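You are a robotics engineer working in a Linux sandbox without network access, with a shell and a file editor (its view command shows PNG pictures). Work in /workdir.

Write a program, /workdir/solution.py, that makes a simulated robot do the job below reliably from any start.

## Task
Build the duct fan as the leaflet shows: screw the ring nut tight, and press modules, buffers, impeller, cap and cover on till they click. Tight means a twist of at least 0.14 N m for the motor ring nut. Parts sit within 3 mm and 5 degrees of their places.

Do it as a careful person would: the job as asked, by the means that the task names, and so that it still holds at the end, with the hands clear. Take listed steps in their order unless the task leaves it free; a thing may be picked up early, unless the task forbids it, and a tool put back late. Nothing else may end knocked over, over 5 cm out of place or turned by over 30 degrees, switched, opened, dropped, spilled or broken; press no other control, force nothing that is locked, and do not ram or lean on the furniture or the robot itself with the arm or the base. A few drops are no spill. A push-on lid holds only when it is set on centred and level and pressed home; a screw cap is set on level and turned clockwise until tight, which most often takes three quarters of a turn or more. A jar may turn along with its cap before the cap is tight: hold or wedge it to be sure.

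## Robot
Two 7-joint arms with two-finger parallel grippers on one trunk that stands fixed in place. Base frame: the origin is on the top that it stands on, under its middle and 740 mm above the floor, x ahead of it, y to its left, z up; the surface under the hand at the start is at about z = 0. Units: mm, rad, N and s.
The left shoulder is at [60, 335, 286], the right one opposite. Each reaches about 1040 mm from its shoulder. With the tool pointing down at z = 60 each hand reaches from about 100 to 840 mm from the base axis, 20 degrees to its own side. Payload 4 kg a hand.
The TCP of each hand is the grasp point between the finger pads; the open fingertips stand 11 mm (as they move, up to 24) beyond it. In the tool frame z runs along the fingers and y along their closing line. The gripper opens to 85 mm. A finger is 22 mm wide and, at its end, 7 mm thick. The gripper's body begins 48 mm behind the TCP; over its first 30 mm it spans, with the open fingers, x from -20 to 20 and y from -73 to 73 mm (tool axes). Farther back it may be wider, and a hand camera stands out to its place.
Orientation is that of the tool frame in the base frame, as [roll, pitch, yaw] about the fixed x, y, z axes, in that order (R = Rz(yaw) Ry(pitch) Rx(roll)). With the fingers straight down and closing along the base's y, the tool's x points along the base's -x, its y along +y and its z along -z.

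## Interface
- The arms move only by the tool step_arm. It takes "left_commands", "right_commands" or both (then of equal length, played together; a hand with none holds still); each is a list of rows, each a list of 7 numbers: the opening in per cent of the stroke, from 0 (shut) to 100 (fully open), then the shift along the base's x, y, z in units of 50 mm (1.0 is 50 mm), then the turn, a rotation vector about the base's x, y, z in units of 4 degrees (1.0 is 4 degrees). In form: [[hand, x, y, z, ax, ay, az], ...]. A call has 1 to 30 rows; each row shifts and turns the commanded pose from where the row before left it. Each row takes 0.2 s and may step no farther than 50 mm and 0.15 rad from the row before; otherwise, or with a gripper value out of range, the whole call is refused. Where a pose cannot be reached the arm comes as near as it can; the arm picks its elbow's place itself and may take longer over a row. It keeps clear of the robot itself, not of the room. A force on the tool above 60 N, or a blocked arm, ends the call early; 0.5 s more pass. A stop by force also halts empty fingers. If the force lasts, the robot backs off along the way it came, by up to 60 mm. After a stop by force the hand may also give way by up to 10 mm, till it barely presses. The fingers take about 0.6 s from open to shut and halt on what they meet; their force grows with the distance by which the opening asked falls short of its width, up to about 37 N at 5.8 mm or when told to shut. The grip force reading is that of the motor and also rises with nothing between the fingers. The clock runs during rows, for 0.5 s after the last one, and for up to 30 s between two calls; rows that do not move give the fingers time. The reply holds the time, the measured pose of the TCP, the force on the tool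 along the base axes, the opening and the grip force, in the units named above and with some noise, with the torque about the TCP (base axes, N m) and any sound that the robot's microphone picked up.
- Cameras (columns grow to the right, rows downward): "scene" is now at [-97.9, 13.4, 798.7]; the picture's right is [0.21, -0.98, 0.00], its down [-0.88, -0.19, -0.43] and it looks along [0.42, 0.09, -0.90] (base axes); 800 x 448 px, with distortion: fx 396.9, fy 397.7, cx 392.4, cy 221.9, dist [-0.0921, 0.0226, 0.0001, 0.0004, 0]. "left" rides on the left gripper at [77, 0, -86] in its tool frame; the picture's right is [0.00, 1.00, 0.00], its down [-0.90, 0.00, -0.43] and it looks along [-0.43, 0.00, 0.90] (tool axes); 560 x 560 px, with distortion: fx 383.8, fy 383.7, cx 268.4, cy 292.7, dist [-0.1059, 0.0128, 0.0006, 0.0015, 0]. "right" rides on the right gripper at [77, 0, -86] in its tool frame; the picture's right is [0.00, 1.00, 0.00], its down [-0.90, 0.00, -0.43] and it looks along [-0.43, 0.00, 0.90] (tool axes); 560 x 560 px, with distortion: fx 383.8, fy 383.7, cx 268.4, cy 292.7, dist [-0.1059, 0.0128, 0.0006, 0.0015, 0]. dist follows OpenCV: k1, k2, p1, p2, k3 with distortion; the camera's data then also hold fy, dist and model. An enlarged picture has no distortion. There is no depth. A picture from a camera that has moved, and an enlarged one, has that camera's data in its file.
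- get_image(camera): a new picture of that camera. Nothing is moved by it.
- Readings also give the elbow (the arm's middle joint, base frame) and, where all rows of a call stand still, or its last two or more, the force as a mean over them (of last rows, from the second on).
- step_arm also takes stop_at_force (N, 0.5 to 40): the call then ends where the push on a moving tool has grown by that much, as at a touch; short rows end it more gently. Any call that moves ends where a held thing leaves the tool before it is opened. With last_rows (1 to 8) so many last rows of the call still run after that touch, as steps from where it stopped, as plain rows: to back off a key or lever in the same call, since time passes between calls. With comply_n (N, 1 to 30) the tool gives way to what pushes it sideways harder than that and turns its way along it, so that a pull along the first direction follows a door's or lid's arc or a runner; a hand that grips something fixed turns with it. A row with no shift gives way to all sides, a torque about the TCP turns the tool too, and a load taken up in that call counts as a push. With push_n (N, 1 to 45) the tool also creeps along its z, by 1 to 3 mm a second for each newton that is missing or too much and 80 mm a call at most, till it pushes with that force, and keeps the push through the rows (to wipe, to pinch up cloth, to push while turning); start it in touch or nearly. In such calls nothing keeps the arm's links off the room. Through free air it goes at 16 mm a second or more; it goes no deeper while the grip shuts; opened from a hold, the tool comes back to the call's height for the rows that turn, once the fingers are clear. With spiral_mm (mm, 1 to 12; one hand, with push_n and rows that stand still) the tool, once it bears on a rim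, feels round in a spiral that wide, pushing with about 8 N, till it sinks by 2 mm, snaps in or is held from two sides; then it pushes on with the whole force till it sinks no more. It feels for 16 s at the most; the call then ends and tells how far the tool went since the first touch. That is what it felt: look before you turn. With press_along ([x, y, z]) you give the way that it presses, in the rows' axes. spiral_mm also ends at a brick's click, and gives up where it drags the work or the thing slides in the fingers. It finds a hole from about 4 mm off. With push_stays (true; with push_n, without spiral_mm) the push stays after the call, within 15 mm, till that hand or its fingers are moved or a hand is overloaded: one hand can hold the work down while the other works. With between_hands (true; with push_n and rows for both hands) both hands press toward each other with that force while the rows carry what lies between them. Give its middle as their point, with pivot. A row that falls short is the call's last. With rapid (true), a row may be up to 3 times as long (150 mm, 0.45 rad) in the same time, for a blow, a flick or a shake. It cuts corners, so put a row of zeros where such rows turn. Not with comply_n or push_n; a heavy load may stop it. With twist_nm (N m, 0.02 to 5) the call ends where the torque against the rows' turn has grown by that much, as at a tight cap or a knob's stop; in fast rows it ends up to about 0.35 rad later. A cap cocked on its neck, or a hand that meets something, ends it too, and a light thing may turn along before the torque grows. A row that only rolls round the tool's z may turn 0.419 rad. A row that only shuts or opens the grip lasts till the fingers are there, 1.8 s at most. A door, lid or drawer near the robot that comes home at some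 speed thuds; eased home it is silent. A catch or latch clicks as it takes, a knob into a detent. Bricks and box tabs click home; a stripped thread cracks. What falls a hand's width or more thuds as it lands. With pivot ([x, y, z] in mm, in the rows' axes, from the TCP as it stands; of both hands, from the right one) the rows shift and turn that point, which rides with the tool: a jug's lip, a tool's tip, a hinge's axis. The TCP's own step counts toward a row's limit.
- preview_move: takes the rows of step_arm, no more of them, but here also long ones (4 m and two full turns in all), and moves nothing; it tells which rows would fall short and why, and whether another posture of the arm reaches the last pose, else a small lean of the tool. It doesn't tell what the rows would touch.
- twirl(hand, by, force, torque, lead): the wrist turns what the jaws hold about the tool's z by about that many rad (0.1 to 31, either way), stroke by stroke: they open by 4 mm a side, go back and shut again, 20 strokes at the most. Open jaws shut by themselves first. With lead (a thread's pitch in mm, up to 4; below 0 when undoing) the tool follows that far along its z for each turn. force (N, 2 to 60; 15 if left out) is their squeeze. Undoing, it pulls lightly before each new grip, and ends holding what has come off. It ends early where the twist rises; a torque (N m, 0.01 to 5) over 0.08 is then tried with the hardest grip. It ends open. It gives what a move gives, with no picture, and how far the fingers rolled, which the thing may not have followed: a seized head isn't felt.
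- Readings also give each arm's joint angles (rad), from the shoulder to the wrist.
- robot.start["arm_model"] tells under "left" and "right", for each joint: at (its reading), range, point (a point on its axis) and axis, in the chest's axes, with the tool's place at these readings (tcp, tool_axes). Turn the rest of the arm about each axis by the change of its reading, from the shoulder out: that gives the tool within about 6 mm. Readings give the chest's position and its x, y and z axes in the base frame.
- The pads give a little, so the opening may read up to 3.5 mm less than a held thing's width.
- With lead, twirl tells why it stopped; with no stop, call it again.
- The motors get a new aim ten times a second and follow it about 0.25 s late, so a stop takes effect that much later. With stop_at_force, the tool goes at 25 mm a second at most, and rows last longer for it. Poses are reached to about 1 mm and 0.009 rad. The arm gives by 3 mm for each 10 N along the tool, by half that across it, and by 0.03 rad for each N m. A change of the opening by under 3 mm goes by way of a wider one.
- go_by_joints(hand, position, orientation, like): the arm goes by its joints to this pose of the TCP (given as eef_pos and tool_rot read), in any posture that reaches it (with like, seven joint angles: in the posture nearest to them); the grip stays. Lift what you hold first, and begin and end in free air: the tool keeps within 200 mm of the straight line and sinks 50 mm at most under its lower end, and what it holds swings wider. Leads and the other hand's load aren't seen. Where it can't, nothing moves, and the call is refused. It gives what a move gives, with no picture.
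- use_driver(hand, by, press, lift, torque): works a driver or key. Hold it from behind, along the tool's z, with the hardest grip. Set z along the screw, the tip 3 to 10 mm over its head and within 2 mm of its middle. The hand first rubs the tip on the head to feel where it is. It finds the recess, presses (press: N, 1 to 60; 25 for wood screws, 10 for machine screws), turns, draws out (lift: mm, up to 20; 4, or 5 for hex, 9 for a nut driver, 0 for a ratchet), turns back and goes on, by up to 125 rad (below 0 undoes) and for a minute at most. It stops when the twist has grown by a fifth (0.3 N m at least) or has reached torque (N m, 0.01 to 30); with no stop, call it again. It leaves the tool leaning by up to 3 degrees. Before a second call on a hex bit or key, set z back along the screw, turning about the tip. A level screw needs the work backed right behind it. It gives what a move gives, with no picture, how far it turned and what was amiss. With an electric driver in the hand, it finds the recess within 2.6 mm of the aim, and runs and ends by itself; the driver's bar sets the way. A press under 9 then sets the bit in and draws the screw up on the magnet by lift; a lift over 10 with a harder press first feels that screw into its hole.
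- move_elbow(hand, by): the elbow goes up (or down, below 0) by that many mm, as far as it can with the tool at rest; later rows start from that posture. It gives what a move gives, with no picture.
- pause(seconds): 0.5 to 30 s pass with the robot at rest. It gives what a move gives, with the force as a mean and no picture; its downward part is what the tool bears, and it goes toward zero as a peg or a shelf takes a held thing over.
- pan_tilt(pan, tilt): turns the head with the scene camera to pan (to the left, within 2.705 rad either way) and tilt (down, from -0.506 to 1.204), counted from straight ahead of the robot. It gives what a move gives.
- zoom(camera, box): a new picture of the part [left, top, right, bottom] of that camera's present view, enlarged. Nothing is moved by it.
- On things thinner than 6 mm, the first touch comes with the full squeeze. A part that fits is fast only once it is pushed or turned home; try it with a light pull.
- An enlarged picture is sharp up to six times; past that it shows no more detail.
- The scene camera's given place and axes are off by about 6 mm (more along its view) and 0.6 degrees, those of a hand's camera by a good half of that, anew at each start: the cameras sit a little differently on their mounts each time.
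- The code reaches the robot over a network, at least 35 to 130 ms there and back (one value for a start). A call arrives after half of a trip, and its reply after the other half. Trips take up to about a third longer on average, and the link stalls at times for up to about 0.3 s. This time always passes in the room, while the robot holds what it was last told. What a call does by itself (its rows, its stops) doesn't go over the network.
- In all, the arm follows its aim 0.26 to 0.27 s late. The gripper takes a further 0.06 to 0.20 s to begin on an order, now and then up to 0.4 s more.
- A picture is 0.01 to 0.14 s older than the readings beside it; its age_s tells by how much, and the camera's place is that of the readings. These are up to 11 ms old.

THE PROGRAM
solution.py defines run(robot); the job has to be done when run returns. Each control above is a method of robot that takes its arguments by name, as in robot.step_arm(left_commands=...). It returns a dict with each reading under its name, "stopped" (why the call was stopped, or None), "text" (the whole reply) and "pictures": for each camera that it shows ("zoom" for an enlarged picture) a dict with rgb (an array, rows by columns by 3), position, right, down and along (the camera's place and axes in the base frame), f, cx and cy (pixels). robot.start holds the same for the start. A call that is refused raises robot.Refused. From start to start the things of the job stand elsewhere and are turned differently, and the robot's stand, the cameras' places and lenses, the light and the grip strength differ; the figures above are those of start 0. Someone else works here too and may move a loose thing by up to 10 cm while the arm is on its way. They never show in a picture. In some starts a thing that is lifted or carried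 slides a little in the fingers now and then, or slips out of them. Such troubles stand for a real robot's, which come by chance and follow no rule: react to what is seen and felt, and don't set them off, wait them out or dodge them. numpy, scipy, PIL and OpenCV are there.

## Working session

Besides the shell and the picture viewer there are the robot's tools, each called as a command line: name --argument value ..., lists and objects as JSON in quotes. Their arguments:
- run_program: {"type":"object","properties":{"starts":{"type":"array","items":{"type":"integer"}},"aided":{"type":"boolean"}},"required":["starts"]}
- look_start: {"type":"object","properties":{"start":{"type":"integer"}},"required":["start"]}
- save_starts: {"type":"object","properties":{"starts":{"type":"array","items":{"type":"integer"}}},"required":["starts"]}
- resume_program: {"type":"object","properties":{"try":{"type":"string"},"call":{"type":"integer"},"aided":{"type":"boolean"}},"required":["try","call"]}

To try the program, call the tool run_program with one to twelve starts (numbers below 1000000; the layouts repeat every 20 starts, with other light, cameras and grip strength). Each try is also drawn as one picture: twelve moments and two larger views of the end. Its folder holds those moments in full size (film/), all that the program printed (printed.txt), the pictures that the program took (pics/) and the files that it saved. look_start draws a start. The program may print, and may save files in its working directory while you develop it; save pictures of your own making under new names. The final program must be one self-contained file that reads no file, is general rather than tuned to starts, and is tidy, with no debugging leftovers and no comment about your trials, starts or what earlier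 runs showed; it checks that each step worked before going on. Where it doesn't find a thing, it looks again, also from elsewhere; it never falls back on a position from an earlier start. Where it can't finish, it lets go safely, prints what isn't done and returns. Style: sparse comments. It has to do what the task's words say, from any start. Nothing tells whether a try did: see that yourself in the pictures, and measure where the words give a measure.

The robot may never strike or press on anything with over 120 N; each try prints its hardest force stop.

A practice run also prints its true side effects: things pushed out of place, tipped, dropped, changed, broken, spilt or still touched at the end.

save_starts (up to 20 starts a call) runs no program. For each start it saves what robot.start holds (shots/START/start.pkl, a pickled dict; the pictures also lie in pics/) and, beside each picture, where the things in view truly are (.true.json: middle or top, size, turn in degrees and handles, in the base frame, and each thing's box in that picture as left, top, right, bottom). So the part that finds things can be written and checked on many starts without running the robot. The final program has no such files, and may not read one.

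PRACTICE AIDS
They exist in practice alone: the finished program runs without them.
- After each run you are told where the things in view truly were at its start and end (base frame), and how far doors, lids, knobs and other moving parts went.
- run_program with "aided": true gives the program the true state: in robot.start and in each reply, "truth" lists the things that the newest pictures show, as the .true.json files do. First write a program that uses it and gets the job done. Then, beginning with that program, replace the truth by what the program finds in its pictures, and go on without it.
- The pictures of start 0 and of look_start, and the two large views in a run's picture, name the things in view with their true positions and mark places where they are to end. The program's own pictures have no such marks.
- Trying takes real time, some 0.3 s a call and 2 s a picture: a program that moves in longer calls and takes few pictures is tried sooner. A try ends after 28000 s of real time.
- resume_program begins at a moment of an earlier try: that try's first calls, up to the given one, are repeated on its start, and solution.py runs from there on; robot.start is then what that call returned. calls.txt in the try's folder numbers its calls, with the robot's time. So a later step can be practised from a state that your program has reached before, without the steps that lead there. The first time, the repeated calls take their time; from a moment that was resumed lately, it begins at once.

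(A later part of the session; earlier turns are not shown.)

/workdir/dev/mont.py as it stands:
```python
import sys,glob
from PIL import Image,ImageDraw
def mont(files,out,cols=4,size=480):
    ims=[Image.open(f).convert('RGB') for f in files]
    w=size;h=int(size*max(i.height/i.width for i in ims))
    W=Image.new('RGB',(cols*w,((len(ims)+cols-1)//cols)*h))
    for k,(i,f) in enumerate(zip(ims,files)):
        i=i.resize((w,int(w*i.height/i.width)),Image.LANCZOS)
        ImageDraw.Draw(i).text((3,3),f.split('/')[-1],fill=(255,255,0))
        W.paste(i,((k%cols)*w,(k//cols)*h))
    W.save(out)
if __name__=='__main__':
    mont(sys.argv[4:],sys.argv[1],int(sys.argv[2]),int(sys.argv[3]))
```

```bash
cd /workdir; for s in 160 163 172 170 178; do echo == $s; grep -E 'PRINT|REFUSED|OVERVIEW|inspected False|seen False' runs/049_start$s/log.txt | cut -c1-220; done
```

```text
== 160
[  45 t=  95.6 cpu=   13] OVERVIEW 
[ 145 t= 290.4 cpu=   54] PRINT dropping ring nut [78.63 11.31 70.  ]
[ 147 t= 293.2 cpu=   54] PRINT Trying again: dropped on purpose.
[ 154 t= 303.4 cpu=   57] = inspected False left ring nut sup 0.25 clo 0.10 ev -16 d014_inspect_ring_nut mid [403.52 135.68  86.66] lean 0.1 err [-69.48   0.68  70.66] true tilt 180
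[ 154 t= 303.4 cpu=   57] OVERVIEW 
[ 271 t= 657.2 cpu=   92] PRINT dropping terminal block [-70.46  -5.7   67.  ]
[ 273 t= 660.1 cpu=   92] PRINT Trying again: dropped on purpose.
[ 451 t= 958.9 cpu=  115] PRINT dropping rubber buffer [66.77 27.14 67.  ]
[ 453 t= 961.8 cpu=  115] PRINT Trying again: dropped on purpose.
[ 692 t=1315.6 cpu=  143] PRINT The fan is built.
== 163
[  43 t=  86.4 cpu=   13] OVERVIEW 
[  67 t= 130.1 cpu=   34] PRINT Trying again: the motor is no longer where it was.
[  74 t= 136.6 cpu=   36] = inspected False right motor sup 0.13 clo 0.10 ev -45 d003_inspect_motor mid [ 518.02 -160.87   48.25] lean 0.0 err [ -6.98 -54.87  -0.75] true tilt 0
[  74 t= 136.6 cpu=   36] OVERVIEW 
[  99 t= 183.7 cpu=   56] PRINT dropping motor [-69.03  70.42 102.  ]
[ 101 t= 186.7 cpu=   56] PRINT Trying again: dropped on purpose.
[ 108 t= 196.3 cpu=   58] = inspected False left motor sup 0.23 clo 0.01 ev -1 d007_inspect_motor mid [255.66 295.74 103.34] lean 0.2 err [119.66 -98.26  81.34] true tilt 90
[ 108 t= 196.3 cpu=   58] OVERVIEW 
[ 291 t= 627.2 cpu=  185] PRINT dropping ring nut [73.89 40.65 70.  ]
[ 293 t= 630.0 cpu=  185] PRINT Trying again: dropped on purpose.
[ 300 t= 640.3 cpu=  188] = inspected False left ring nut sup 0.15 clo 0.00 ev -7 d029_inspect_ring_nut mid [398.32 265.96  86.69] lean 0.2 err [-83.68  16.96  70.69] true tilt 180
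[ 300 t= 640.3 cpu=  188] OVERVIEW 
[ 351 t= 754.6 cpu=  221] = inspected False right ring nut sup 0.27 clo 0.23 ev -24 d033_inspect_ring_nut mid [340.02 -75.22  35.44] lean 90.1 err [  7.02 -10.22  -1.56] true tilt 90
[ 351 t= 754.6 cpu=  221] OVERVIEW 
[ 396 t= 928.8 cpu=  342] OVERVIEW 
[ 527 t=1299.9 cpu=  405]    REFUSED go_by_joints {'hand': 'right', 'position': '[177. 233. 139.]'} go_by_joints was refused: it found no way there; nothing moved
[ 529 t=1301.5 cpu=  405]    REFUSED go_by_joints {'hand': 'right', 'position': '[177. 233. 139.]'} go_by_joints was refused: it found no way there; nothing moved
[ 531 t=1303.4 cpu=  405]    REFUSED go_by_joints {'hand': 'right', 'position': '[177. 233. 139.]'} go_by_joints was refused: it found no way there; nothing moved
[ 592 t=1414.2 cpu=  411] PRINT dropping timer module [ 36.37 -52.84  67.  ]
[ 594 t=1417.1 cpu=  411] PRINT Trying again: dropped on purpose.
[ 698 t=1603.3 cpu=  433] PRINT Trying again: the part is not between the fingers.
[ 712 t=1623.2 cpu=  435] = inspected False left rubber buffer sup 0.00 clo 0.00 ev -1 d087_inspect_rubber_buffer mid [396.69 147.17  86.94] lean 0.2 err [-15.31  87.17  57.94] true tilt 0
[ 712 t=1623.2 cpu=  435] OVERVIEW 
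[ 788 t=1751.0 cpu=  445] = inspected False right rubber buffer sup 0.01 clo 0.01 ev -56 d102_inspect_rubber_buffer mid [354.6  -58.06  20.19] lean 68.5 err [ -57.4  -118.06   -8.81] true tilt 0
[ 788 t=1751.0 cpu=  445] OVERVIEW 
[ 810 t=1778.8 cpu=  452] = inspected False left rubber buffer sup 0.31 clo 0.09 ev 2 d103_inspect_rubber_buffer mid [-66.04 598.03   8.98] lean 90.5 err [-324.04  307.03  -67.02] true tilt 0
[ 840 t=1845.9 cpu=  468] OVERVIEW 
[ 966 t=2030.6 cpu=  490] PRINT dropping air guide ring [ 34.8  -61.96  67.  ]
[ 968 t=2033.6 cpu=  490] PRINT Trying again: dropped on purpose.
[ 981 t=2052.9 cpu=  494] = inspected False left air guide ring sup 0.17 clo 0.07 ev -40 d128_inspect_air_guide_ring mid [360.16 163.1   91.02] lean 0.0 err [ -4.84 155.1   63.02] true tilt 180
[ 981 t=2052.9 cpu=  494] OVERVIEW 
[1049 t=2161.7 cpu=  504] PRINT The fan is built.
== 172
[  42 t=  96.3 cpu=   13] OVERVIEW 
[ 101 t= 201.7 cpu=   26] PRINT dropping ring nut [46.46 74.84 70.  ]
[ 103 t= 204.4 cpu=   26] PRINT Trying again: dropped on purpose.
[ 116 t= 228.3 cpu=   37] = inspected False left ring nut sup 0.16 clo 0.09 ev -107 d011_inspect_ring_nut mid [372.41 100.06  86.7 ] lean 0.2 err [ 10.41 -85.94  70.7 ] true tilt 180
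[ 116 t= 228.3 cpu=   37] OVERVIEW 
[ 142 t= 283.6 cpu=   55] PRINT Trying again: the ring nut is no longer where it was.
[ 150 t= 294.0 cpu=   58] = inspected False left ring nut sup 0.12 clo 0.05 ev -44 d014_inspect_ring_nut mid [362.13 185.53  15.6 ] lean 180.0 err [36.13 64.53 -0.4 ] true tilt 180
[ 150 t= 294.0 cpu=   58] OVERVIEW 
[ 171 t= 341.0 cpu=   85] = inspected False left ring nut sup 0.32 clo 0.19 ev 9 d015_inspect_ring_nut mid [327.69 123.08  15.6 ] lean 0.0 err [ 1.69  2.08 -0.4 ] true tilt 180
[ 211 t= 538.4 cpu=  213] OVERVIEW 
[ 297 t= 852.0 cpu=  397] = inspected False left ring nut sup 0.16 clo 0.01 ev -57 d016_inspect_ring_nut mid [ -38.4  -155.27   14.34] lean 17.4 err [-364.4  -276.27   -1.66] true tilt 180
[ 297 t= 852.0 cpu=  413] PRINT Stopped: the ring nut is not found.
[ 298 t= 875.4 cpu=  413] PRINT Not fitted: ring nut, terminal block, humidity module, timer module, rubber buffer, impeller, shaft cap, air guide ring, cover
== 170
[  42 t=  99.2 cpu=   12] OVERVIEW 
[ 205 t= 510.4 cpu=   57] PRINT dropping timer module [-59.74  55.55  67.  ]
[ 207 t= 513.6 cpu=   57] PRINT Trying again: dropped on purpose.
[ 214 t= 525.8 cpu=   60] = inspected False left timer module sup 0.00 clo 0.00 ev -1 d035_inspect_timer_module mid [265.23  80.61  85.63] lean 0.2 err [-2.77 20.61  5.63] true tilt 86
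[ 214 t= 525.8 cpu=   60] OVERVIEW 
[ 238 t= 561.7 cpu=   73] = inspected False left timer module sup 0.31 clo 0.12 ev 1 d036_inspect_timer_module mid [265.35  61.05  77.57] lean 91.9 err [-2.65  1.05 -2.43] true tilt 86
[ 273 t= 632.1 cpu=   78] OVERVIEW 
[ 291 t= 657.0 cpu=   87] = inspected False left timer module sup 0.38 clo 0.20 ev 7 d037_inspect_timer_module mid [279.26  97.89  86.27] lean 159.3 err [11.26 37.89  6.27] true tilt 86
[ 359 t= 783.7 cpu=   96] PRINT Stopped: the timer module is not found.
[ 360 t= 789.3 cpu=   96] PRINT Not fitted: timer module, rubber buffer, impeller, shaft cap, air guide ring, cover
== 178
[  42 t= 101.1 cpu=   13] OVERVIEW 
[ 128 t= 356.5 cpu=   28] PRINT dropping terminal block [68.63 54.52 67.  ]
[ 130 t= 359.6 cpu=   28] PRINT Trying again: dropped on purpose.
[ 311 t= 684.5 cpu=   58] PRINT dropping rubber buffer [65.04 44.78 67.  ]
[ 313 t= 687.6 cpu=   58] PRINT Trying again: dropped on purpose.
[ 465 t= 939.8 cpu=   74] PRINT dropping shaft cap [53.11 27.43 31.  ]
[ 467 t= 942.8 cpu=   74] PRINT Trying again: dropped on purpose.
[ 473 t= 948.5 cpu=   76] = inspected False right shaft cap sup 0.32 clo 0.01 ev 3 d089_inspect_shaft_cap mid [329.54   1.59 119.04] lean 0.2 err [  65.54 -146.41  102.04] true tilt 180
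[ 473 t= 948.5 cpu=   76] OVERVIEW 
[ 505 t=1001.3 cpu=   84] PRINT Trying again: something is in the way over the seat.
[ 524 t=1033.5 cpu=   86] PRINT Trying again: the fingers met something on their way down.
[ 541 t=1071.0 cpu=   92] PRINT Trying again: something is in the way.
[ 554 t=1088.6 cpu=   98] = inspected False right shaft cap sup 0.18 clo 0.31 ev -56 d098_inspect_shaft_cap mid [ 431.06 -206.37   16.  ] lean 180.0 err [ 0.06 -0.37 -1.  ] true tilt 180
[ 554 t=1088.6 cpu=   98] OVERVIEW 
[ 584 t=1138.3 cpu=  104] PRINT Trying again: something is in the way over the seat.
[ 603 t=1171.9 cpu=  106] PRINT Trying again: the fingers met something on their way down.
[ 620 t=1201.6 cpu=  112] PRINT Trying again: the shaft cap is no longer where it was.
[ 640 t=1238.0 cpu=  118] PRINT Trying again: the fingers met something on their way down.
[ 680 t=1319.5 cpu=  125] PRINT Trying again: something is in the way.
[ 699 t=1351.9 cpu=  131] PRINT Trying again: the fingers met something on their way down.
[ 714 t=1379.0 cpu=  136] = inspected False right shaft cap sup 0.23 clo 0.26 ev -33 d116_inspect_shaft_cap mid [ 559.09 -404.7    12.  ] lean 90.0 err [ 1.09 -0.7  -0.  ] true tilt 90
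[ 714 t=1379.0 cpu=  136] OVERVIEW 
[ 808 t=1554.8 cpu=  168] PRINT Stopped: the shaft cap could not be fitted.
[ 815 t=1579.3 cpu=  169] PRINT Not fitted: shaft cap, air guide ring, cover
```

```bash
cd /workdir; ls runs/049_start178/d09*_*cap* runs/049_start178/d1*cap* | tr '\n' ' '; python3 dev/mont.py /tmp/m1.png 2 800 runs/049_start172/d014* runs/049_start172/d015* runs/049_start170/d036* runs/049_start170/d037* runs/049_start178/d090* runs/049_start178/d098* ; grep -E '= inspected|= load|= taken|TAKE' runs/049_start178/log.txt | grep cap | cut -c1-220 | head -30
```

```text
runs/049_start178/d090_inspect_shaft_cap.jpg runs/049_start178/d091_take_shaft_cap.jpg runs/049_start178/d092_load_shaft_cap.jpg runs/049_start178/d093_load_shaft_cap.jpg runs/049_start178/d095_inspect_shaft_cap.jpg runs/049_start178/d096_take_shaft_cap.jpg runs/049_start178/d097_inspect_shaft_cap.jpg runs/049_start178/d098_inspect_shaft_cap.jpg runs/049_start178/d099_inspect_shaft_cap.jpg runs/049_start178/d100_take_shaft_cap.jpg runs/049_start178/d101_load_shaft_cap.jpg runs/049_start178/d102_load_shaft_cap.jpg runs/049_start178/d104_inspect_shaft_cap.jpg runs/049_start178/d105_take_shaft_cap.jpg runs/049_start178/d106_inspect_shaft_cap.jpg runs/049_start178/d107_take_shaft_cap.jpg runs/049_start178/d108_inspect_shaft_cap.jpg runs/049_start178/d109_take_shaft_cap.jpg runs/049_start178/d110_inspect_shaft_cap.jpg runs/049_start178/d111_take_shaft_cap.jpg runs/049_start178/d112_load_shaft_cap.jpg runs/049_start178/d113_inspect_shaft_cap.jpg runs/049_start178/d114_inspect_shaft_cap.jpg runs/049_start178/d115_take_shaft_cap.jpg runs/049_start178/d116_inspect_shaft_cap.jpg runs/049_start178/d117_inspect_shaft_cap.jpg runs/049_start178/d121_inspect_shaft_cap.jpg runs/049_start178/d122_take_shaft_cap.jpg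 runs/049_start178/d123_load_shaft_cap.jpg runs/049_start178/d124_inspect_shaft_cap.jpg runs/049_start178/d125_take_shaft_cap.jpg runs/049_start178/d126_load_shaft_cap.jpg [ 454 t= 922.8 cpu=   73] = inspected True right shaft cap sup 0.72 clo 0.68 ev 131 d086_inspect_shaft_cap mid [194.33 166.85  16.  ] lean 0.0 err [ 0.33 -0.15 -1.  ] true tilt 0
[ 457 t= 926.7 cpu=   74] TAKE shaft cap right cost 0.6 width 24 opening 40 tool lean 0 held lean 0 [ 0.   -0.   27.77]
[ 462 t= 935.7 cpu=   74] = taken sup 0.59 clo 0.51 ev 47 d087_take_shaft_cap
[ 464 t= 937.5 cpu=   74] = load shaft cap sup 0.50 clo 0.45 ev 29 d088_load_shaft_cap in tool [-1.66 -0.47 26.68] 3.8 alt 0.45/0.50 [ 0.1  -0.06 -0.81] 3.8 mid [193.15 167.67 123.2 ] lean 3.7 err [ 0.15 -0.33 -0.8 ] tru
[ 473 t= 948.5 cpu=   76] = inspected False right shaft cap sup 0.32 clo 0.01 ev 3 d089_inspect_shaft_cap mid [329.54   1.59 119.04] lean 0.2 err [  65.54 -146.41  102.04] true tilt 180
[ 488 t= 967.3 cpu=   81] = inspected True left shaft cap sup 0.63 clo 0.63 ev 107 d090_inspect_shaft_cap mid [263.85 147.49  23.19] lean 0.0 err [-0.15 -0.51  6.19] true tilt 180
[ 493 t= 980.1 cpu=   83] TAKE shaft cap right cost 2.6 width 24 opening 40 tool lean 0 held lean 0 [ 0.   -0.   27.77]
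[ 498 t= 993.1 cpu=   83] = taken sup 0.64 clo 0.54 ev 50 d091_take_shaft_cap
[ 500 t= 994.8 cpu=   84] = load shaft cap sup 0.42 clo 0.29 ev 17 d092_load_shaft_cap in tool [-2.1   1.23 27.05] 0.6 alt 0.27/0.42 [-0.42  1.01 -0.26] 0.6 mid [265.12 145.59 121.5 ] lean 0.6 err [ 0.12 -0.41  6.5 ] tru
[ 503 t= 998.3 cpu=   84] = load shaft cap sup 0.41 clo 0.31 ev 16 d093_load_shaft_cap in tool [-2.13  1.13 27.05] 0.6 alt 0.41/0.42 [ 0.48 -0.03 -0.55] 0.7 mid [276.58 -25.79 135.57] lean 0.1 err [0.58 0.21 6.57] true t
[ 517 t=1022.5 cpu=   85] = inspected True right shaft cap sup 0.65 clo 0.66 ev 111 d095_inspect_shaft_cap mid [ 431.12 -206.53   23.63] lean 0.0 err [ 0.12 -0.53  6.63] true tilt 180
[ 520 t=1027.0 cpu=   86] TAKE shaft cap right cost 0.5 width 24 opening 40 tool lean 0 held lean 0 [ 0.   -0.   27.77]
[ 524 t=1033.5 cpu=   86] = taken sup 0.68 clo 0.67 ev 61 d096_take_shaft_cap
[ 537 t=1055.5 cpu=   91] = inspected True right shaft cap sup 0.56 clo 0.84 ev 119 d097_inspect_shaft_cap mid [ 431.06 -206.37   16.  ] lean 180.0 err [ 0.06 -0.37 -1.  ] true tilt 180
[ 540 t=1066.3 cpu=   92] TAKE shaft cap right cost 17.5 width 24 opening 40 tool lean 45 held lean 135 [-2.66 -0.   20.12]
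[ 554 t=1088.6 cpu=   98] = inspected False right shaft cap sup 0.18 clo 0.31 ev -56 d098_inspect_shaft_cap mid [ 431.06 -206.37   16.  ] lean 180.0 err [ 0.06 -0.37 -1.  ] true tilt 180
[ 570 t=1110.0 cpu=  101] = inspected True right shaft cap sup 0.67 clo 0.65 ev 113 d099_inspect_shaft_cap mid [ 431.16 -206.25   23.11] lean 0.0 err [ 0.16 -0.25  6.11] true tilt 180
[ 572 t=1116.5 cpu=  103] TAKE shaft cap right cost 2.2 width 24 opening 40 tool lean 0 held lean 0 [ 0.   -0.   27.77]
[ 577 t=1129.5 cpu=  103] = taken sup 0.65 clo 0.59 ev 55 d100_take_shaft_cap
[ 579 t=1131.2 cpu=  103] = load shaft cap sup 0.36 clo 0.27 ev 9 d101_load_shaft_cap in tool [-0.73  0.94 27.98] 0.0 alt 0.36/0.39 [-2.44  1.32  1.13] 23.1 mid [ 430.75 -207.05  121.12] lean 0.3 err [0.75 0.95 6.12] tru
[ 582 t=1135.3 cpu=  104] = load shaft cap sup 0.39 clo 0.30 ev 13 d102_load_shaft_cap in tool [-0.89  1.21 27.98] 0.0 alt 0.39/0.41 [ 0.47  0.02 -0.48] 1.2 mid [277.03 -26.49 134.85] lean 0.1 err [0.03 0.51 5.85] true t
[ 596 t=1160.8 cpu=  105] = inspected True right shaft cap sup 0.64 clo 0.65 ev 109 d104_inspect_shaft_cap mid [ 460.95 -386.75   23.2 ] lean 0.0 err [-0.05  0.25  6.2 ] true tilt 180
[ 599 t=1165.5 cpu=  106] TAKE shaft cap right cost 0.5 width 24 opening 40 tool lean 0 held lean 0 [ 0.   -0.   27.77]
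[ 603 t=1171.9 cpu=  106] = taken sup 0.67 clo 0.66 ev 60 d105_take_shaft_cap
[ 616 t=1191.6 cpu=  111] = inspected True right shaft cap sup 0.51 clo 0.80 ev 98 d106_inspect_shaft_cap mid [ 460.91 -386.95   16.  ] lean 180.0 err [-0.09  0.05 -1.  ] true tilt 180
[ 618 t=1197.1 cpu=  111] TAKE shaft cap right cost 17.2 width 24 opening 40 tool lean 45 held lean 135 [-2.66  0.   20.12]
[ 620 t=1201.6 cpu=  112] = taken sup 0.04 clo 0.02 ev -33 d107_take_shaft_cap
[ 634 t=1224.0 cpu=  117] = inspected True right shaft cap sup 0.73 clo 0.82 ev 205 d108_inspect_shaft_cap mid [ 460.81 -387.02   16.  ] lean 180.0 err [-0.19 -0.02 -1.  ] true tilt 180
[ 636 t=1230.5 cpu=  118] TAKE shaft cap right cost 17.1 width 24 opening 40 tool lean 45 held lean 135 [-2.66  0.   20.12]
[ 640 t=1238.0 cpu=  118] = taken sup 0.77 clo 0.75 ev 60 d109_take_shaft_cap
```

View /tmp/m1.png

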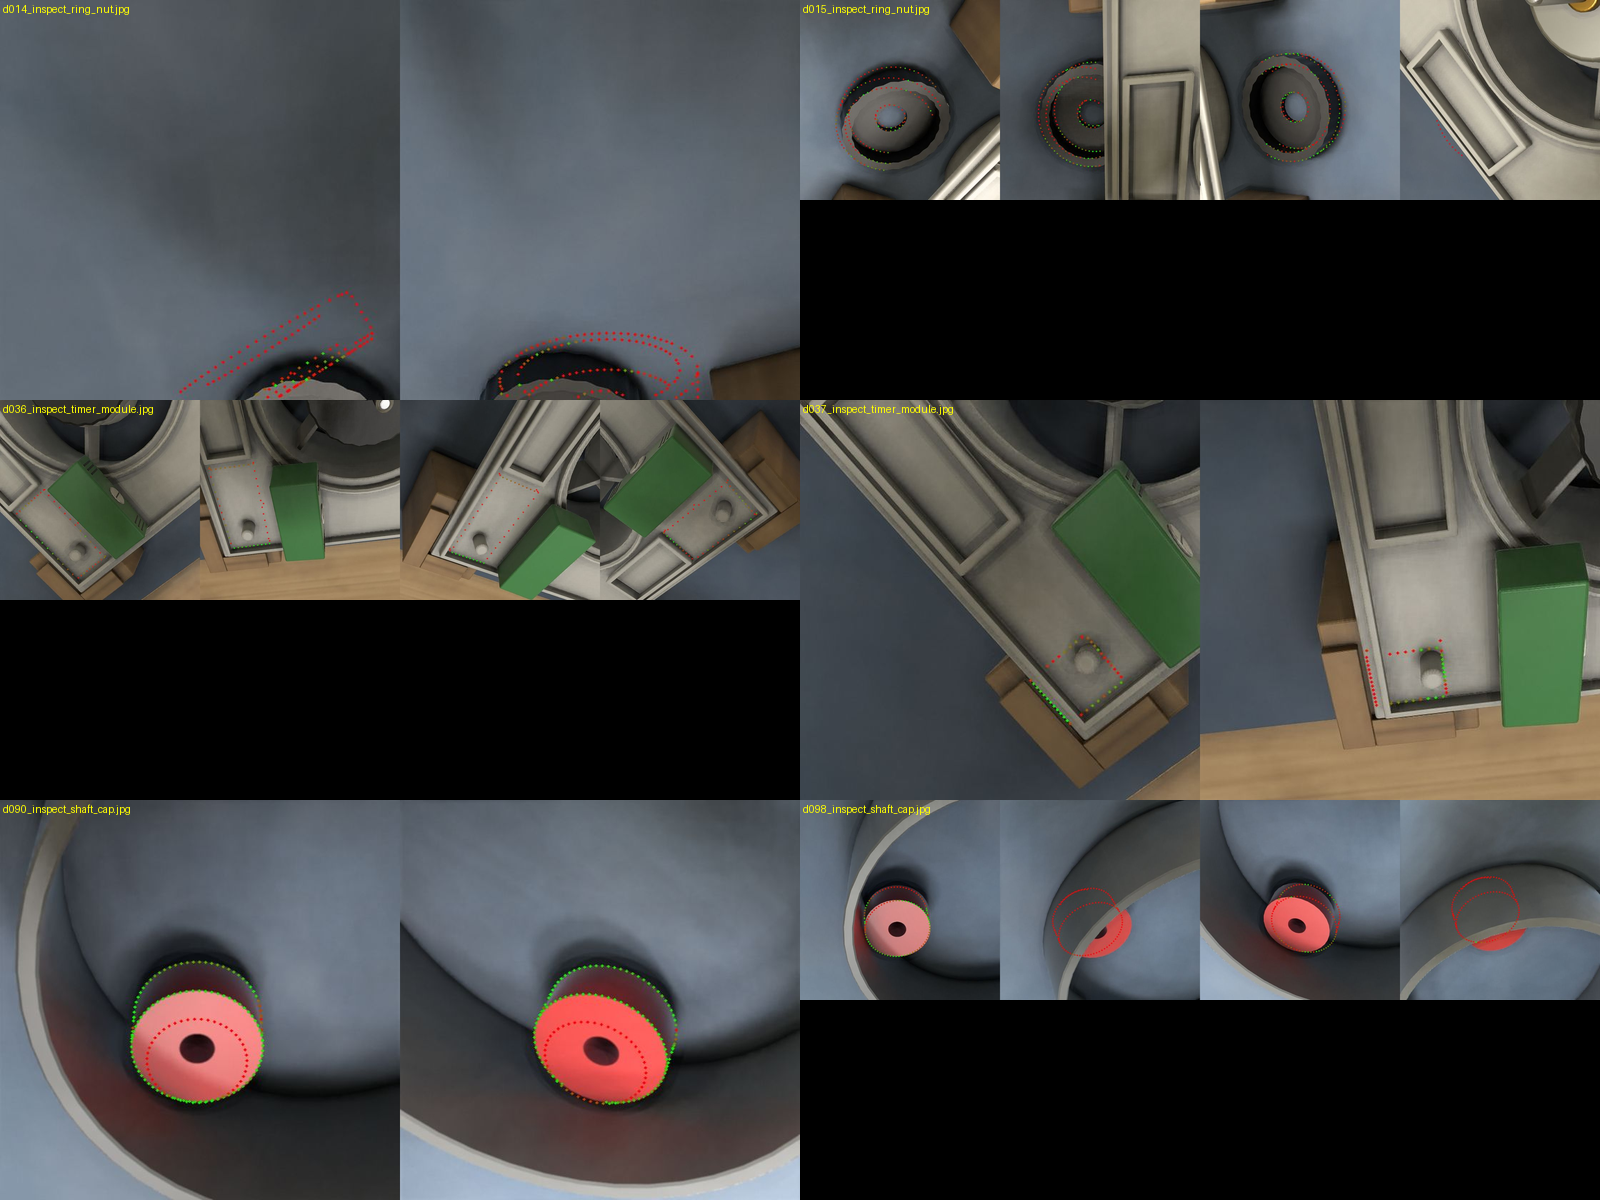

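```bash
cd /workdir; cat src/c_vision.py
```

```text
# ---------------------------------------------------------------- pictures

def camera_pose(picture):
    return from_axes(picture['position'], [picture[axis] for axis in ('right', 'down', 'along')])


def ball(centre, radius):
    return centre + radius * np.vstack([outline(1.0, 8)[0], Z * 0.7, -Z * 0.7])


def sample(image, pixels):
    return cv2.remap(image, pixels.astype(np.float32), None, cv2.INTER_LINEAR, borderMode=cv2.BORDER_REPLICATE)


@lru_cache(16)
def blurred(view, sigma):
    return cv2.GaussianBlur(view.log, (0, 0), sigma)


class View:
    """A picture without distortion. The things in `screens` may hide what is looked at."""

    def __init__(self, rgb, pose, f, centre):
        self.rgb, self.pose, self.f, self.centre = rgb, pose, f, np.array(centre, float)
        self.log = np.log(rgb.astype(np.float32) + 14)
        self.screens = []

    def smooth(self, sigma):
        return blurred(self, 1.25 ** round(np.log(sigma) / np.log(1.25)))

    @property
    def eye(self):
        return place(self.pose)

    def project(self, points):
        seen = (points - self.eye) @ self.pose[:3, :3]
        return self.centre + self.f * seen[..., :2] / seen[..., 2:]

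    def ray(self, pixels):
        flat = (pixels - self.centre) / self.f
        return unit(flat @ self.pose[:3, :2].T + self.pose[:3, 2])

    def at_height(self, pixels, z):
        ray = self.ray(pixels)
        return self.eye + ray * ((z - self.eye[2]) / ray[..., 2])[..., None]

    def scale(self, point):
        """Pixels per mm at a point."""
        return self.f / dot(point - self.eye, self.pose[:3, 2])

    def holds(self, pixels):
        return ((pixels > 3) & (pixels < np.array(self.rgb.shape[1::-1]) - 4)).all(-1)

    def behind(self, things, points):
        """Which of the points are seen within the outline of one of the things."""
        mask = np.zeros(self.rgb.shape[:2], np.uint8)
        for shape, pose in things:
            for solid in shape.solids:
                corners = carry(pose, solid.corners())
                if self.scale(corners).min() > 0:
                    hull = cv2.convexHull(self.project(corners).clip(-9999, 9999).astype(np.int32))
                    cv2.fillConvexPoly(mask, hull, 1)
        return sample(cv2.dilate(mask, np.ones((7, 7))), self.project(points)) > 0

    def edges(self, shape, poses):
        """For each pose: edge points, their pixels, the normals there, the darker side, and what is in sight."""
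        points, tangents, darker, shown = shape.edges(carry(inv(poses), self.eye[None])[:, 0])
        pixels = self.project(carry(poses, points))
        normals = unit(self.project(carry(poses, points + 0.1 * tangents)) - pixels)[..., ::-1] * [1, -1]
        polarity = np.sign(dot(self.project(carry(poses, points + 0.1 * darker)) - pixels, normals))
        return points, pixels, normals, polarity, shown & (self.scale(carry(poses, points)) > 0)

    def match(self, shape, poses, reach, grain=None):
        """How well the edges of each pose show in the picture when shifted by up to `reach` mm.

        Gives the scores by shift, and the shifts in pixels.
        """
        grain = grain or shape.radius / 22
        pitch = max(1.0, grain * self.scale(carry(poses[0], shape.middle)[0]))
        _, pixels, normals, polarity, shown = self.edges(shape, poses)
        shown &= self.holds(pixels)
        pixels = pixels.clip(0, self.rgb.shape[1::-1])
        span = int(np.ceil(reach * self.scale(carry(poses[0], shape.middle)[0]) / pitch))
        low = pixels.min((0, 1)) - (span + 2) * pitch
        cells = np.round((pixels - low) / pitch).astype(int)
        grid = low + pitch * np.stack(np.meshgrid(*map(np.arange, cells.max((0, 1)) + span + 3)), -1)
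        image = sample(self.smooth(max(0.6, 0.55 * pitch)), grid)
        down, right = np.gradient(image, axis=(0, 1))
        responses = np.empty((12, 3, *grid.shape[:2]), np.float32)
        for trio, a in zip(responses, np.arange(12) * np.pi / 12):
            across, along = right * np.cos(a) + down * np.sin(a), down * np.cos(a) - right * np.sin(a)
            strength = np.maximum(length(across) - 1.5 * length(along), 0) * self.holds(grid)
            strength = (0.5 * strength / (strength + 0.04) + 0.6 * strength / (strength + 0.25)).astype(np.float32)
            slope = across.sum(2)
            trio[:] = [cv2.GaussianBlur(strength * wanted, (0, 0), 0.8) for wanted in (1, slope < 0, slope > 0)]
        windows = np.lib.stride_tricks.sliding_window_view(responses, (2 * span + 1,) * 2, axis=(2, 3))
        turn = np.round(np.arctan2(normals[..., 1], normals[..., 0]) * 12 / np.pi).astype(int) % 24
        sides = (polarity * np.where(turn < 12, 1, -1)).astype(int)
        scores = [(windows[t[s] % 12, side[s], c[s, 1] - span, c[s, 0] - span].sum(0) - 0.1 * s.sum()) / len(s)
                  for t, side, c, s in zip(turn, sides, cells, shown)]
        shifts = np.stack(np.meshgrid(*[np.arange(-span, span + 1) * pitch] * 2), -1)
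        return np.reshape(scores, (len(poses), -1)), shifts.reshape(-1, 2)

    def nearest_edges(self, pixels, normals, polarity, reach, sigma):
        """How far along each normal the picture has an edge, and how clear it is."""
        t = np.arange(-int(2 * reach / sigma) - 3, int(2 * reach / sigma) + 4) * sigma / 2
        lines = pixels[:, None] + t[:, None] * normals[:, None]
        aside = normals[:, None, ::-1] * [1, -1] * 2 * sigma
        profile = sum(sample(self.smooth(sigma), lines + k * aside) for k in (-1, 0, 1)) / 3
        slope, t = profile[:, 4:] - profile[:, :-4], t[2:-2]
        strength = length(slope) * (polarity[:, None] * slope.sum(2) <= 0)
        before, middle, after = strength[:, :-2], strength[:, 1:-1], strength[:, 2:]
        peaks = middle * ((middle >= before) & (middle > after))
        best = np.arange(len(pixels)), np.argmax(peaks / (peaks + 0.25) * np.exp(-(t[1:-1] / reach) ** 2), axis=1)
        vertex = (before - after)[best] / (2 * (before - 2 * middle + after)[best] - 1e-9)
        return t[1:-1][best[1]] + np.clip(vertex, -1, 1) * sigma / 2, peaks[best] ** 2 / (peaks[best] ** 2 + 0.07 ** 2)


@dataclass
class Fit:
    """`support` is the share of the edges in sight that is found, `closure` the least such share in any direction."""
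    pose: np.ndarray
    support: float
    evidence: float
    closure: float


FREE = np.array([20, 20, 20, 0.5, 0.5, 0.5])
UPRIGHT = np.array([20, 20, 20, 0.002, 0.002, 0.5])
LEVEL = np.array([5, 5, 5, 0.01, 0.01, 0.01])


def fit(shape, pose, views, reaches, slack=FREE, axes=np.eye(4)):
    """Moves the pose until the shape's edges lie on those in the views, sought within each reach in turn.

    `slack` is how far the pose is expected to shift and turn, along and about the given axes.
    Several views may each be off by a little.
    """
    stiffness = np.r_[slack, np.full(2 * len(views), 0.25 if len(views) > 1 else 0.001)] ** -2.0
    moved = np.zeros(len(stiffness))
    free = [None] * len(views)
    for turn, reach in enumerate(reaches):
        middle = carry(pose, shape.middle)[0]
        normal_matrix, pull, agreement, closure = np.diag(stiffness), -moved * stiffness, [], [0]
        for index, view in enumerate(views):
            points, pixels, normals, polarity, shown = (a[0] for a in view.edges(shape, pose[None]))
            points = carry(pose, points)
            if turn in (0, len(reaches) // 2):
                free[index] = ~hidden(view.screens, points, view.eye)
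            use = shown & free[index] & view.holds(pixels)
            if use.sum() < 8:
                continue
            facing = (normals @ outline(1.0, 16)[0][:8, :2].T) ** 4
            points, pixels, normals, scale = points[use], pixels[use], normals[use], view.scale(middle)
            own = slice(6 + 2 * index, 8 + 2 * index)
            sigma = max(0.8, 0.12 * scale, reach * scale / 10)
            offset, clear = view.nearest_edges(pixels + moved[own] * scale, normals, polarity[use],
                                               max(2.0, reach * scale), sigma)
            weight = clear / (1 + (offset / max(0.8, 0.45 * reach * scale)) ** 2) ** 2
            shifts = np.stack([dot(view.project(points + 0.01 * a) - pixels, normals) for a in np.eye(3)], -1)
            shifts /= 0.01 * scale
            rates = np.zeros((len(points), len(moved)))
            rates[:, :6] = np.c_[shifts @ axes[:3, :3], np.cross(points - middle, shifts) @ axes[:3, :3]]
            rates[:, own] = normals
            trust = weight / (0.5 + 0.5 * reach) ** 2
            normal_matrix += rates.T @ (rates * trust[:, None])
            pull += rates.T @ (trust * offset / scale)
            agreement.append(weight)
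            closure.append((2 * weight @ facing[use] / (facing[use].sum(0) + facing[shown].sum(0) + 1)).min())
            view.dbg = pixels + moved[own] * scale, weight, moved[own] * scale  # DEV
        step = np.linalg.solve(normal_matrix, pull)
        moved += step
        pose = frame(middle + axes[:3, :3] @ step[:3], axes[:3, :3] @ step[3:6]) @ frame(-middle) @ pose
    agreement = np.concatenate([np.zeros(4), *agreement])
    return Fit(pose, agreement.mean(), (agreement - 0.3).sum(), max(closure))


def crossing(views, pixels, guess):
    """The point nearest to the rays through one pixel of each view; the guess gives what they leave open."""
    across = [np.eye(3) - np.outer(ray, ray) for ray in map(View.ray, views, pixels)]
    pull = sum(a @ (view.eye - guess) for a, view in zip(across, views))
    return guess + np.linalg.solve(sum(across) + 1e-3 * np.eye(3), pull)


def search(shape, poses, views, reach, tries, slack=FREE, grain=None, axes=np.eye(4)):
    """Fits the shape from the most promising of the poses, each sought within `reach` mm; best fit first."""
    middles = carry(poses, shape.middle)[:, 0]
    scores, seen = 0, []
    for view in views:
        by_shift, shifts = view.match(shape, poses, reach, grain)
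        scores = scores + by_shift.max(1)
        seen.append(view.project(middles) + shifts[by_shift.argmax(1)])
    size = grain or shape.radius / 22
    fits = []
    for index in np.argsort(-scores)[:tries]:
        pixels = [pixel[index] for pixel in seen]
        found = crossing(views, pixels, middles[index])
        reaches = np.geomspace(3.5 * size, 0.8, 9)
        fits.append(fit(shape, frame(found - middles[index]) @ poses[index], views, reaches, slack, axes))
    return sorted(fits, key=lambda f: -f.evidence)


def sight_housing(view, housing):
    """The housing as it appears in one view, sought widely."""
    nearer = frame(np.outer(np.arange(-21, 22, 3.5), unit(view.eye - carry(housing, HOUSING.middle)[0])))
    starts = products(nearer, housing, about(Z, np.array([-0.8, 0, 0.8]) * DEG))
    found = search(HOUSING, starts, [view], 26, 3, LEVEL * 2, 0.7)[0]
    return fit(HOUSING, found.pose, [view], [1.2, 1, 0.8, 0.6, 0.6], LEVEL)


def calibrate(sightings, housing):
    """From (view, apparent pose) pairs of the housing: the correction to the camera's mount, and the true pose."""
    marks = np.vstack([outline(80.0, 8)[0], 0 * Z]) + 72 * Z

    def unknowns(x):
        return frame(x[:3], x[3:6] / 1000), housing @ frame(x[6:9], Z * x[9] / 1000)

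    def misfit(x):
        correction, pose = unknowns(x)
        errors = [view.project(carry(view.pose @ inv(view.pose @ correction) @ pose, marks))
                  - view.project(carry(apparent, marks)) for view, apparent in sightings]
        return np.r_[np.ravel(errors), x[:6] / 15, x[8] / 1.5]

    return unknowns(least_squares(misfit, np.zeros(10), loss='soft_l1').x)


def postures(kind):
    """The ways a part may lie, in groups: upright, propped up, on a side, upside down."""
    yaws = spins(round(36 / kind.folds), 2 * np.pi / kind.folds) if kind.folds else np.eye(4)[None]
    if kind is COVER:
        return [yaws, products(yaws, about(X, np.pi))]
    groups = [yaws, products(frame(turn=outline(15 * DEG, 8)[0]), yaws)]
    if kind.keyed:
        groups += [products(yaws, about(axis, np.pi / 2)) for axis in (X, -X, Y, -Y)]
    elif kind.may_lie:
        groups += [products(spins(12, np.pi), about(axis, np.array([72, 90, 108]) * DEG))
                   for axis in ([Y] if kind.reversible else [Y, -Y])]
    return groups if kind.reversible else groups + [group @ about(X, np.pi) for group in groups[:2]]


def resting(shape, poses, spot):
    """The poses, moved so that the shape's middle is over the spot and its lowest point level with it."""
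    middles = carry(poses, shape.middle)[..., 0, :]
    return raised(frame(spot - middles * [1, 1, 0]) @ poses, -lowest(poses, shape.corners))


def recognise(kind, spot, views, reach, convincing):
    """The best fit of a part that lies near the spot, for each group of postures; the likeliest first."""
    upright, *others = (resting(kind.shape, group, spot) for group in postures(kind))
    fits = search(kind.shape, upright, views, reach, 3, UPRIGHT)[:1]
    if fits[0].support < convincing:
        fits += [search(kind.shape, group, views, reach, 3)[0] for group in others]
    recognise.dbg = list(fits)  # DEV
    return sorted(fits, key=lambda f: -f.evidence - (10 + 0.1 * abs(f.evidence)) * (f is fits[0]))


def floor_at(bench, points):
    """The height of the board or the table under the points."""
    return BOARD_TOP * (BOARD.distance(carry(inv(bench), points) * [1, 1, 0]) < 0)


def level_with(view, housing):
    """The housing's pose, moved along the line of sight to its proper height."""
    plate = view.at_height(view.project(carry(housing, Z * PLATE_TOP)[0]), PLATE_TOP)
    return frame(plate * [1, 1, 0], rotation_of(housing) * Z)


def find_housing(view):
    """Looks for the housing all over a picture of the table."""
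    yaws = about(Z, np.array([-3, 0, 3]) * DEG)
    fits = [search(HOUSING, frame((x, y, 0)) @ yaws, [view], 60, 1, LEVEL, 2)[0]
            for x in (220, 320, 420) for y in range(-300, 301, 100)]
    return level_with(view, max(fits, key=lambda f: f.evidence).pose)


class Survey:
    """The table or the housing's top, pieced together from views in which the `screens` are left out."""
    PITCH = 2.0

    def __init__(self, views, bench, on_housing=False):
        self.views, self.bench, self.lift = views, bench, (PLATE_TOP - BOARD_TOP) * on_housing
        spans = ((-86, 86),) * 2 if on_housing else ((-60 - place(bench)[0], 440), (-634, 634))
        x, y = (centre + np.arange(*span, self.PITCH) for centre, span in zip(place(bench), spans))
        self.grid = np.stack(np.meshgrid(x, y, [12.0 + self.lift]), -1)[:, :, 0]
        on_board = floor_at(bench, self.grid)[..., None] > 0
        board = (0, 0, 0.47) if on_housing else (*COLOURS['board'][:2], 0)
        plain = np.where(on_board, board, [*COLOURS['wood'][:2], 0.16])
        self.colour, self.source = plain.copy(), np.full(plain.shape[:2], -1)
        margin = np.zeros(plain.shape[:2])
        for index, view in enumerate(views):
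            pixels = view.project(self.grid)
            inside = np.minimum(pixels, view.rgb.shape[1::-1] - pixels).min(-1) - 3
            inside *= (view.scale(self.grid) > 0) & ~view.behind(view.screens, self.grid)
            if (inside > 0).any():
                colour = sample(view.smooth(1.0), pixels) @ np.array([(1, -1, 0), (0, -1, 1), (1 / 3,) * 3]).T
                colour -= np.median((colour - plain)[inside > 0], axis=0)
                better = inside > margin
                self.colour[better], self.source[better], margin[better] = colour[better], index, inside[better]
        shade = self.colour[..., 2]
        misfits = {name: length(self.colour[..., :2] - tint) + 9 * ((shade < darkest) | (shade > brightest))
                   for name, (*tint, darkest, brightest) in COLOURS.items()}
        misfits['board'] += 0.2 * (shade < -0.3) + (BOARD.distance(carry(inv(bench), self.grid)) > 4)
        nearest = np.min(list(misfits.values()), axis=0)
        self.shows = {name: misfit <= nearest for name, misfit in misfits.items()}

    def strike_out(self, shape, pose):
        for index, view in enumerate(self.views):
            covered = cv2.dilate(view.behind([(shape, pose)], self.grid).astype(np.uint8), np.ones((5, 5)))
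            self.source[(covered > 0) & (self.source == index)] = -1

    def patches(self, kind):
        """Yields where the part's colour is densest: the density, the spot on the floor, and the view."""
        mask = (self.shows[kind.colour] & (self.source >= 0)).astype(np.float32)
        mask = cv2.morphologyEx(mask, cv2.MORPH_OPEN, np.ones((2, 2)))
        size = kind.shape.radius / self.PITCH
        disc = cv2.getStructuringElement(cv2.MORPH_ELLIPSE, (2 * round(0.9 * size) + 1,) * 2)
        density = cv2.GaussianBlur(cv2.filter2D(mask, -1, disc / disc.sum()), (0, 0), size / 4)
        while density.max() > 0.07:
            cell = np.unravel_index(density.argmax(), density.shape)
            distance = length(self.grid - self.grid[cell])
            view = self.views[self.source.flat[np.argmin(np.where(self.source >= 0, distance, np.inf))]]
            spot = view.at_height(view.project(self.grid[cell]), self.lift + 5 + kind.shape.middle[2])
            yield density[cell], np.r_[spot[:2], self.lift + floor_at(self.bench, spot[None])], view
            density[distance < 1.3 * kind.shape.radius] = 0

    def find(self, kind, doubted, lenient):
        """The pose of the likeliest part of this kind, if any, other than the doubted ones."""
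        shape = kind.shape
        best, best_score = None, (0.64 if kind is BUFFER else 0.58 if self.lift else 0.5) - 0.18 * lenient
        for density, spot, view in islice(self.patches(kind), 9 + len(doubted)):
            found = recognise(kind, spot, [view], 4 + 0.45 * shape.radius, 0.45)[0]
            middle = carry(found.pose, shape.middle)[0]
            height = middle[2] - lowest(found.pose, shape.corners)
            under = view.at_height(view.project(middle), spot[2] + height) - height * Z
            pose = resting(shape, found.pose, under)
            closure = max(found.closure, fit(shape, pose, [view], np.geomspace(3, 0.8, 6), LEVEL).closure)
            on_its_rim = kind in (NUT, RING) and abs(pose[2, 2]) < 0.5
            score = closure + 0.4 * min(density, 0.5) - 0.25 * on_its_rim
            new = all(length((under - part.middle)[:2]) > 12 for part in doubted if part.kind is kind)
            if new and score > best_score:
                best, best_score = pose, score
            if best_score > 0.72:
                break
        self.dbg = best_score  # DEV
        return best
```

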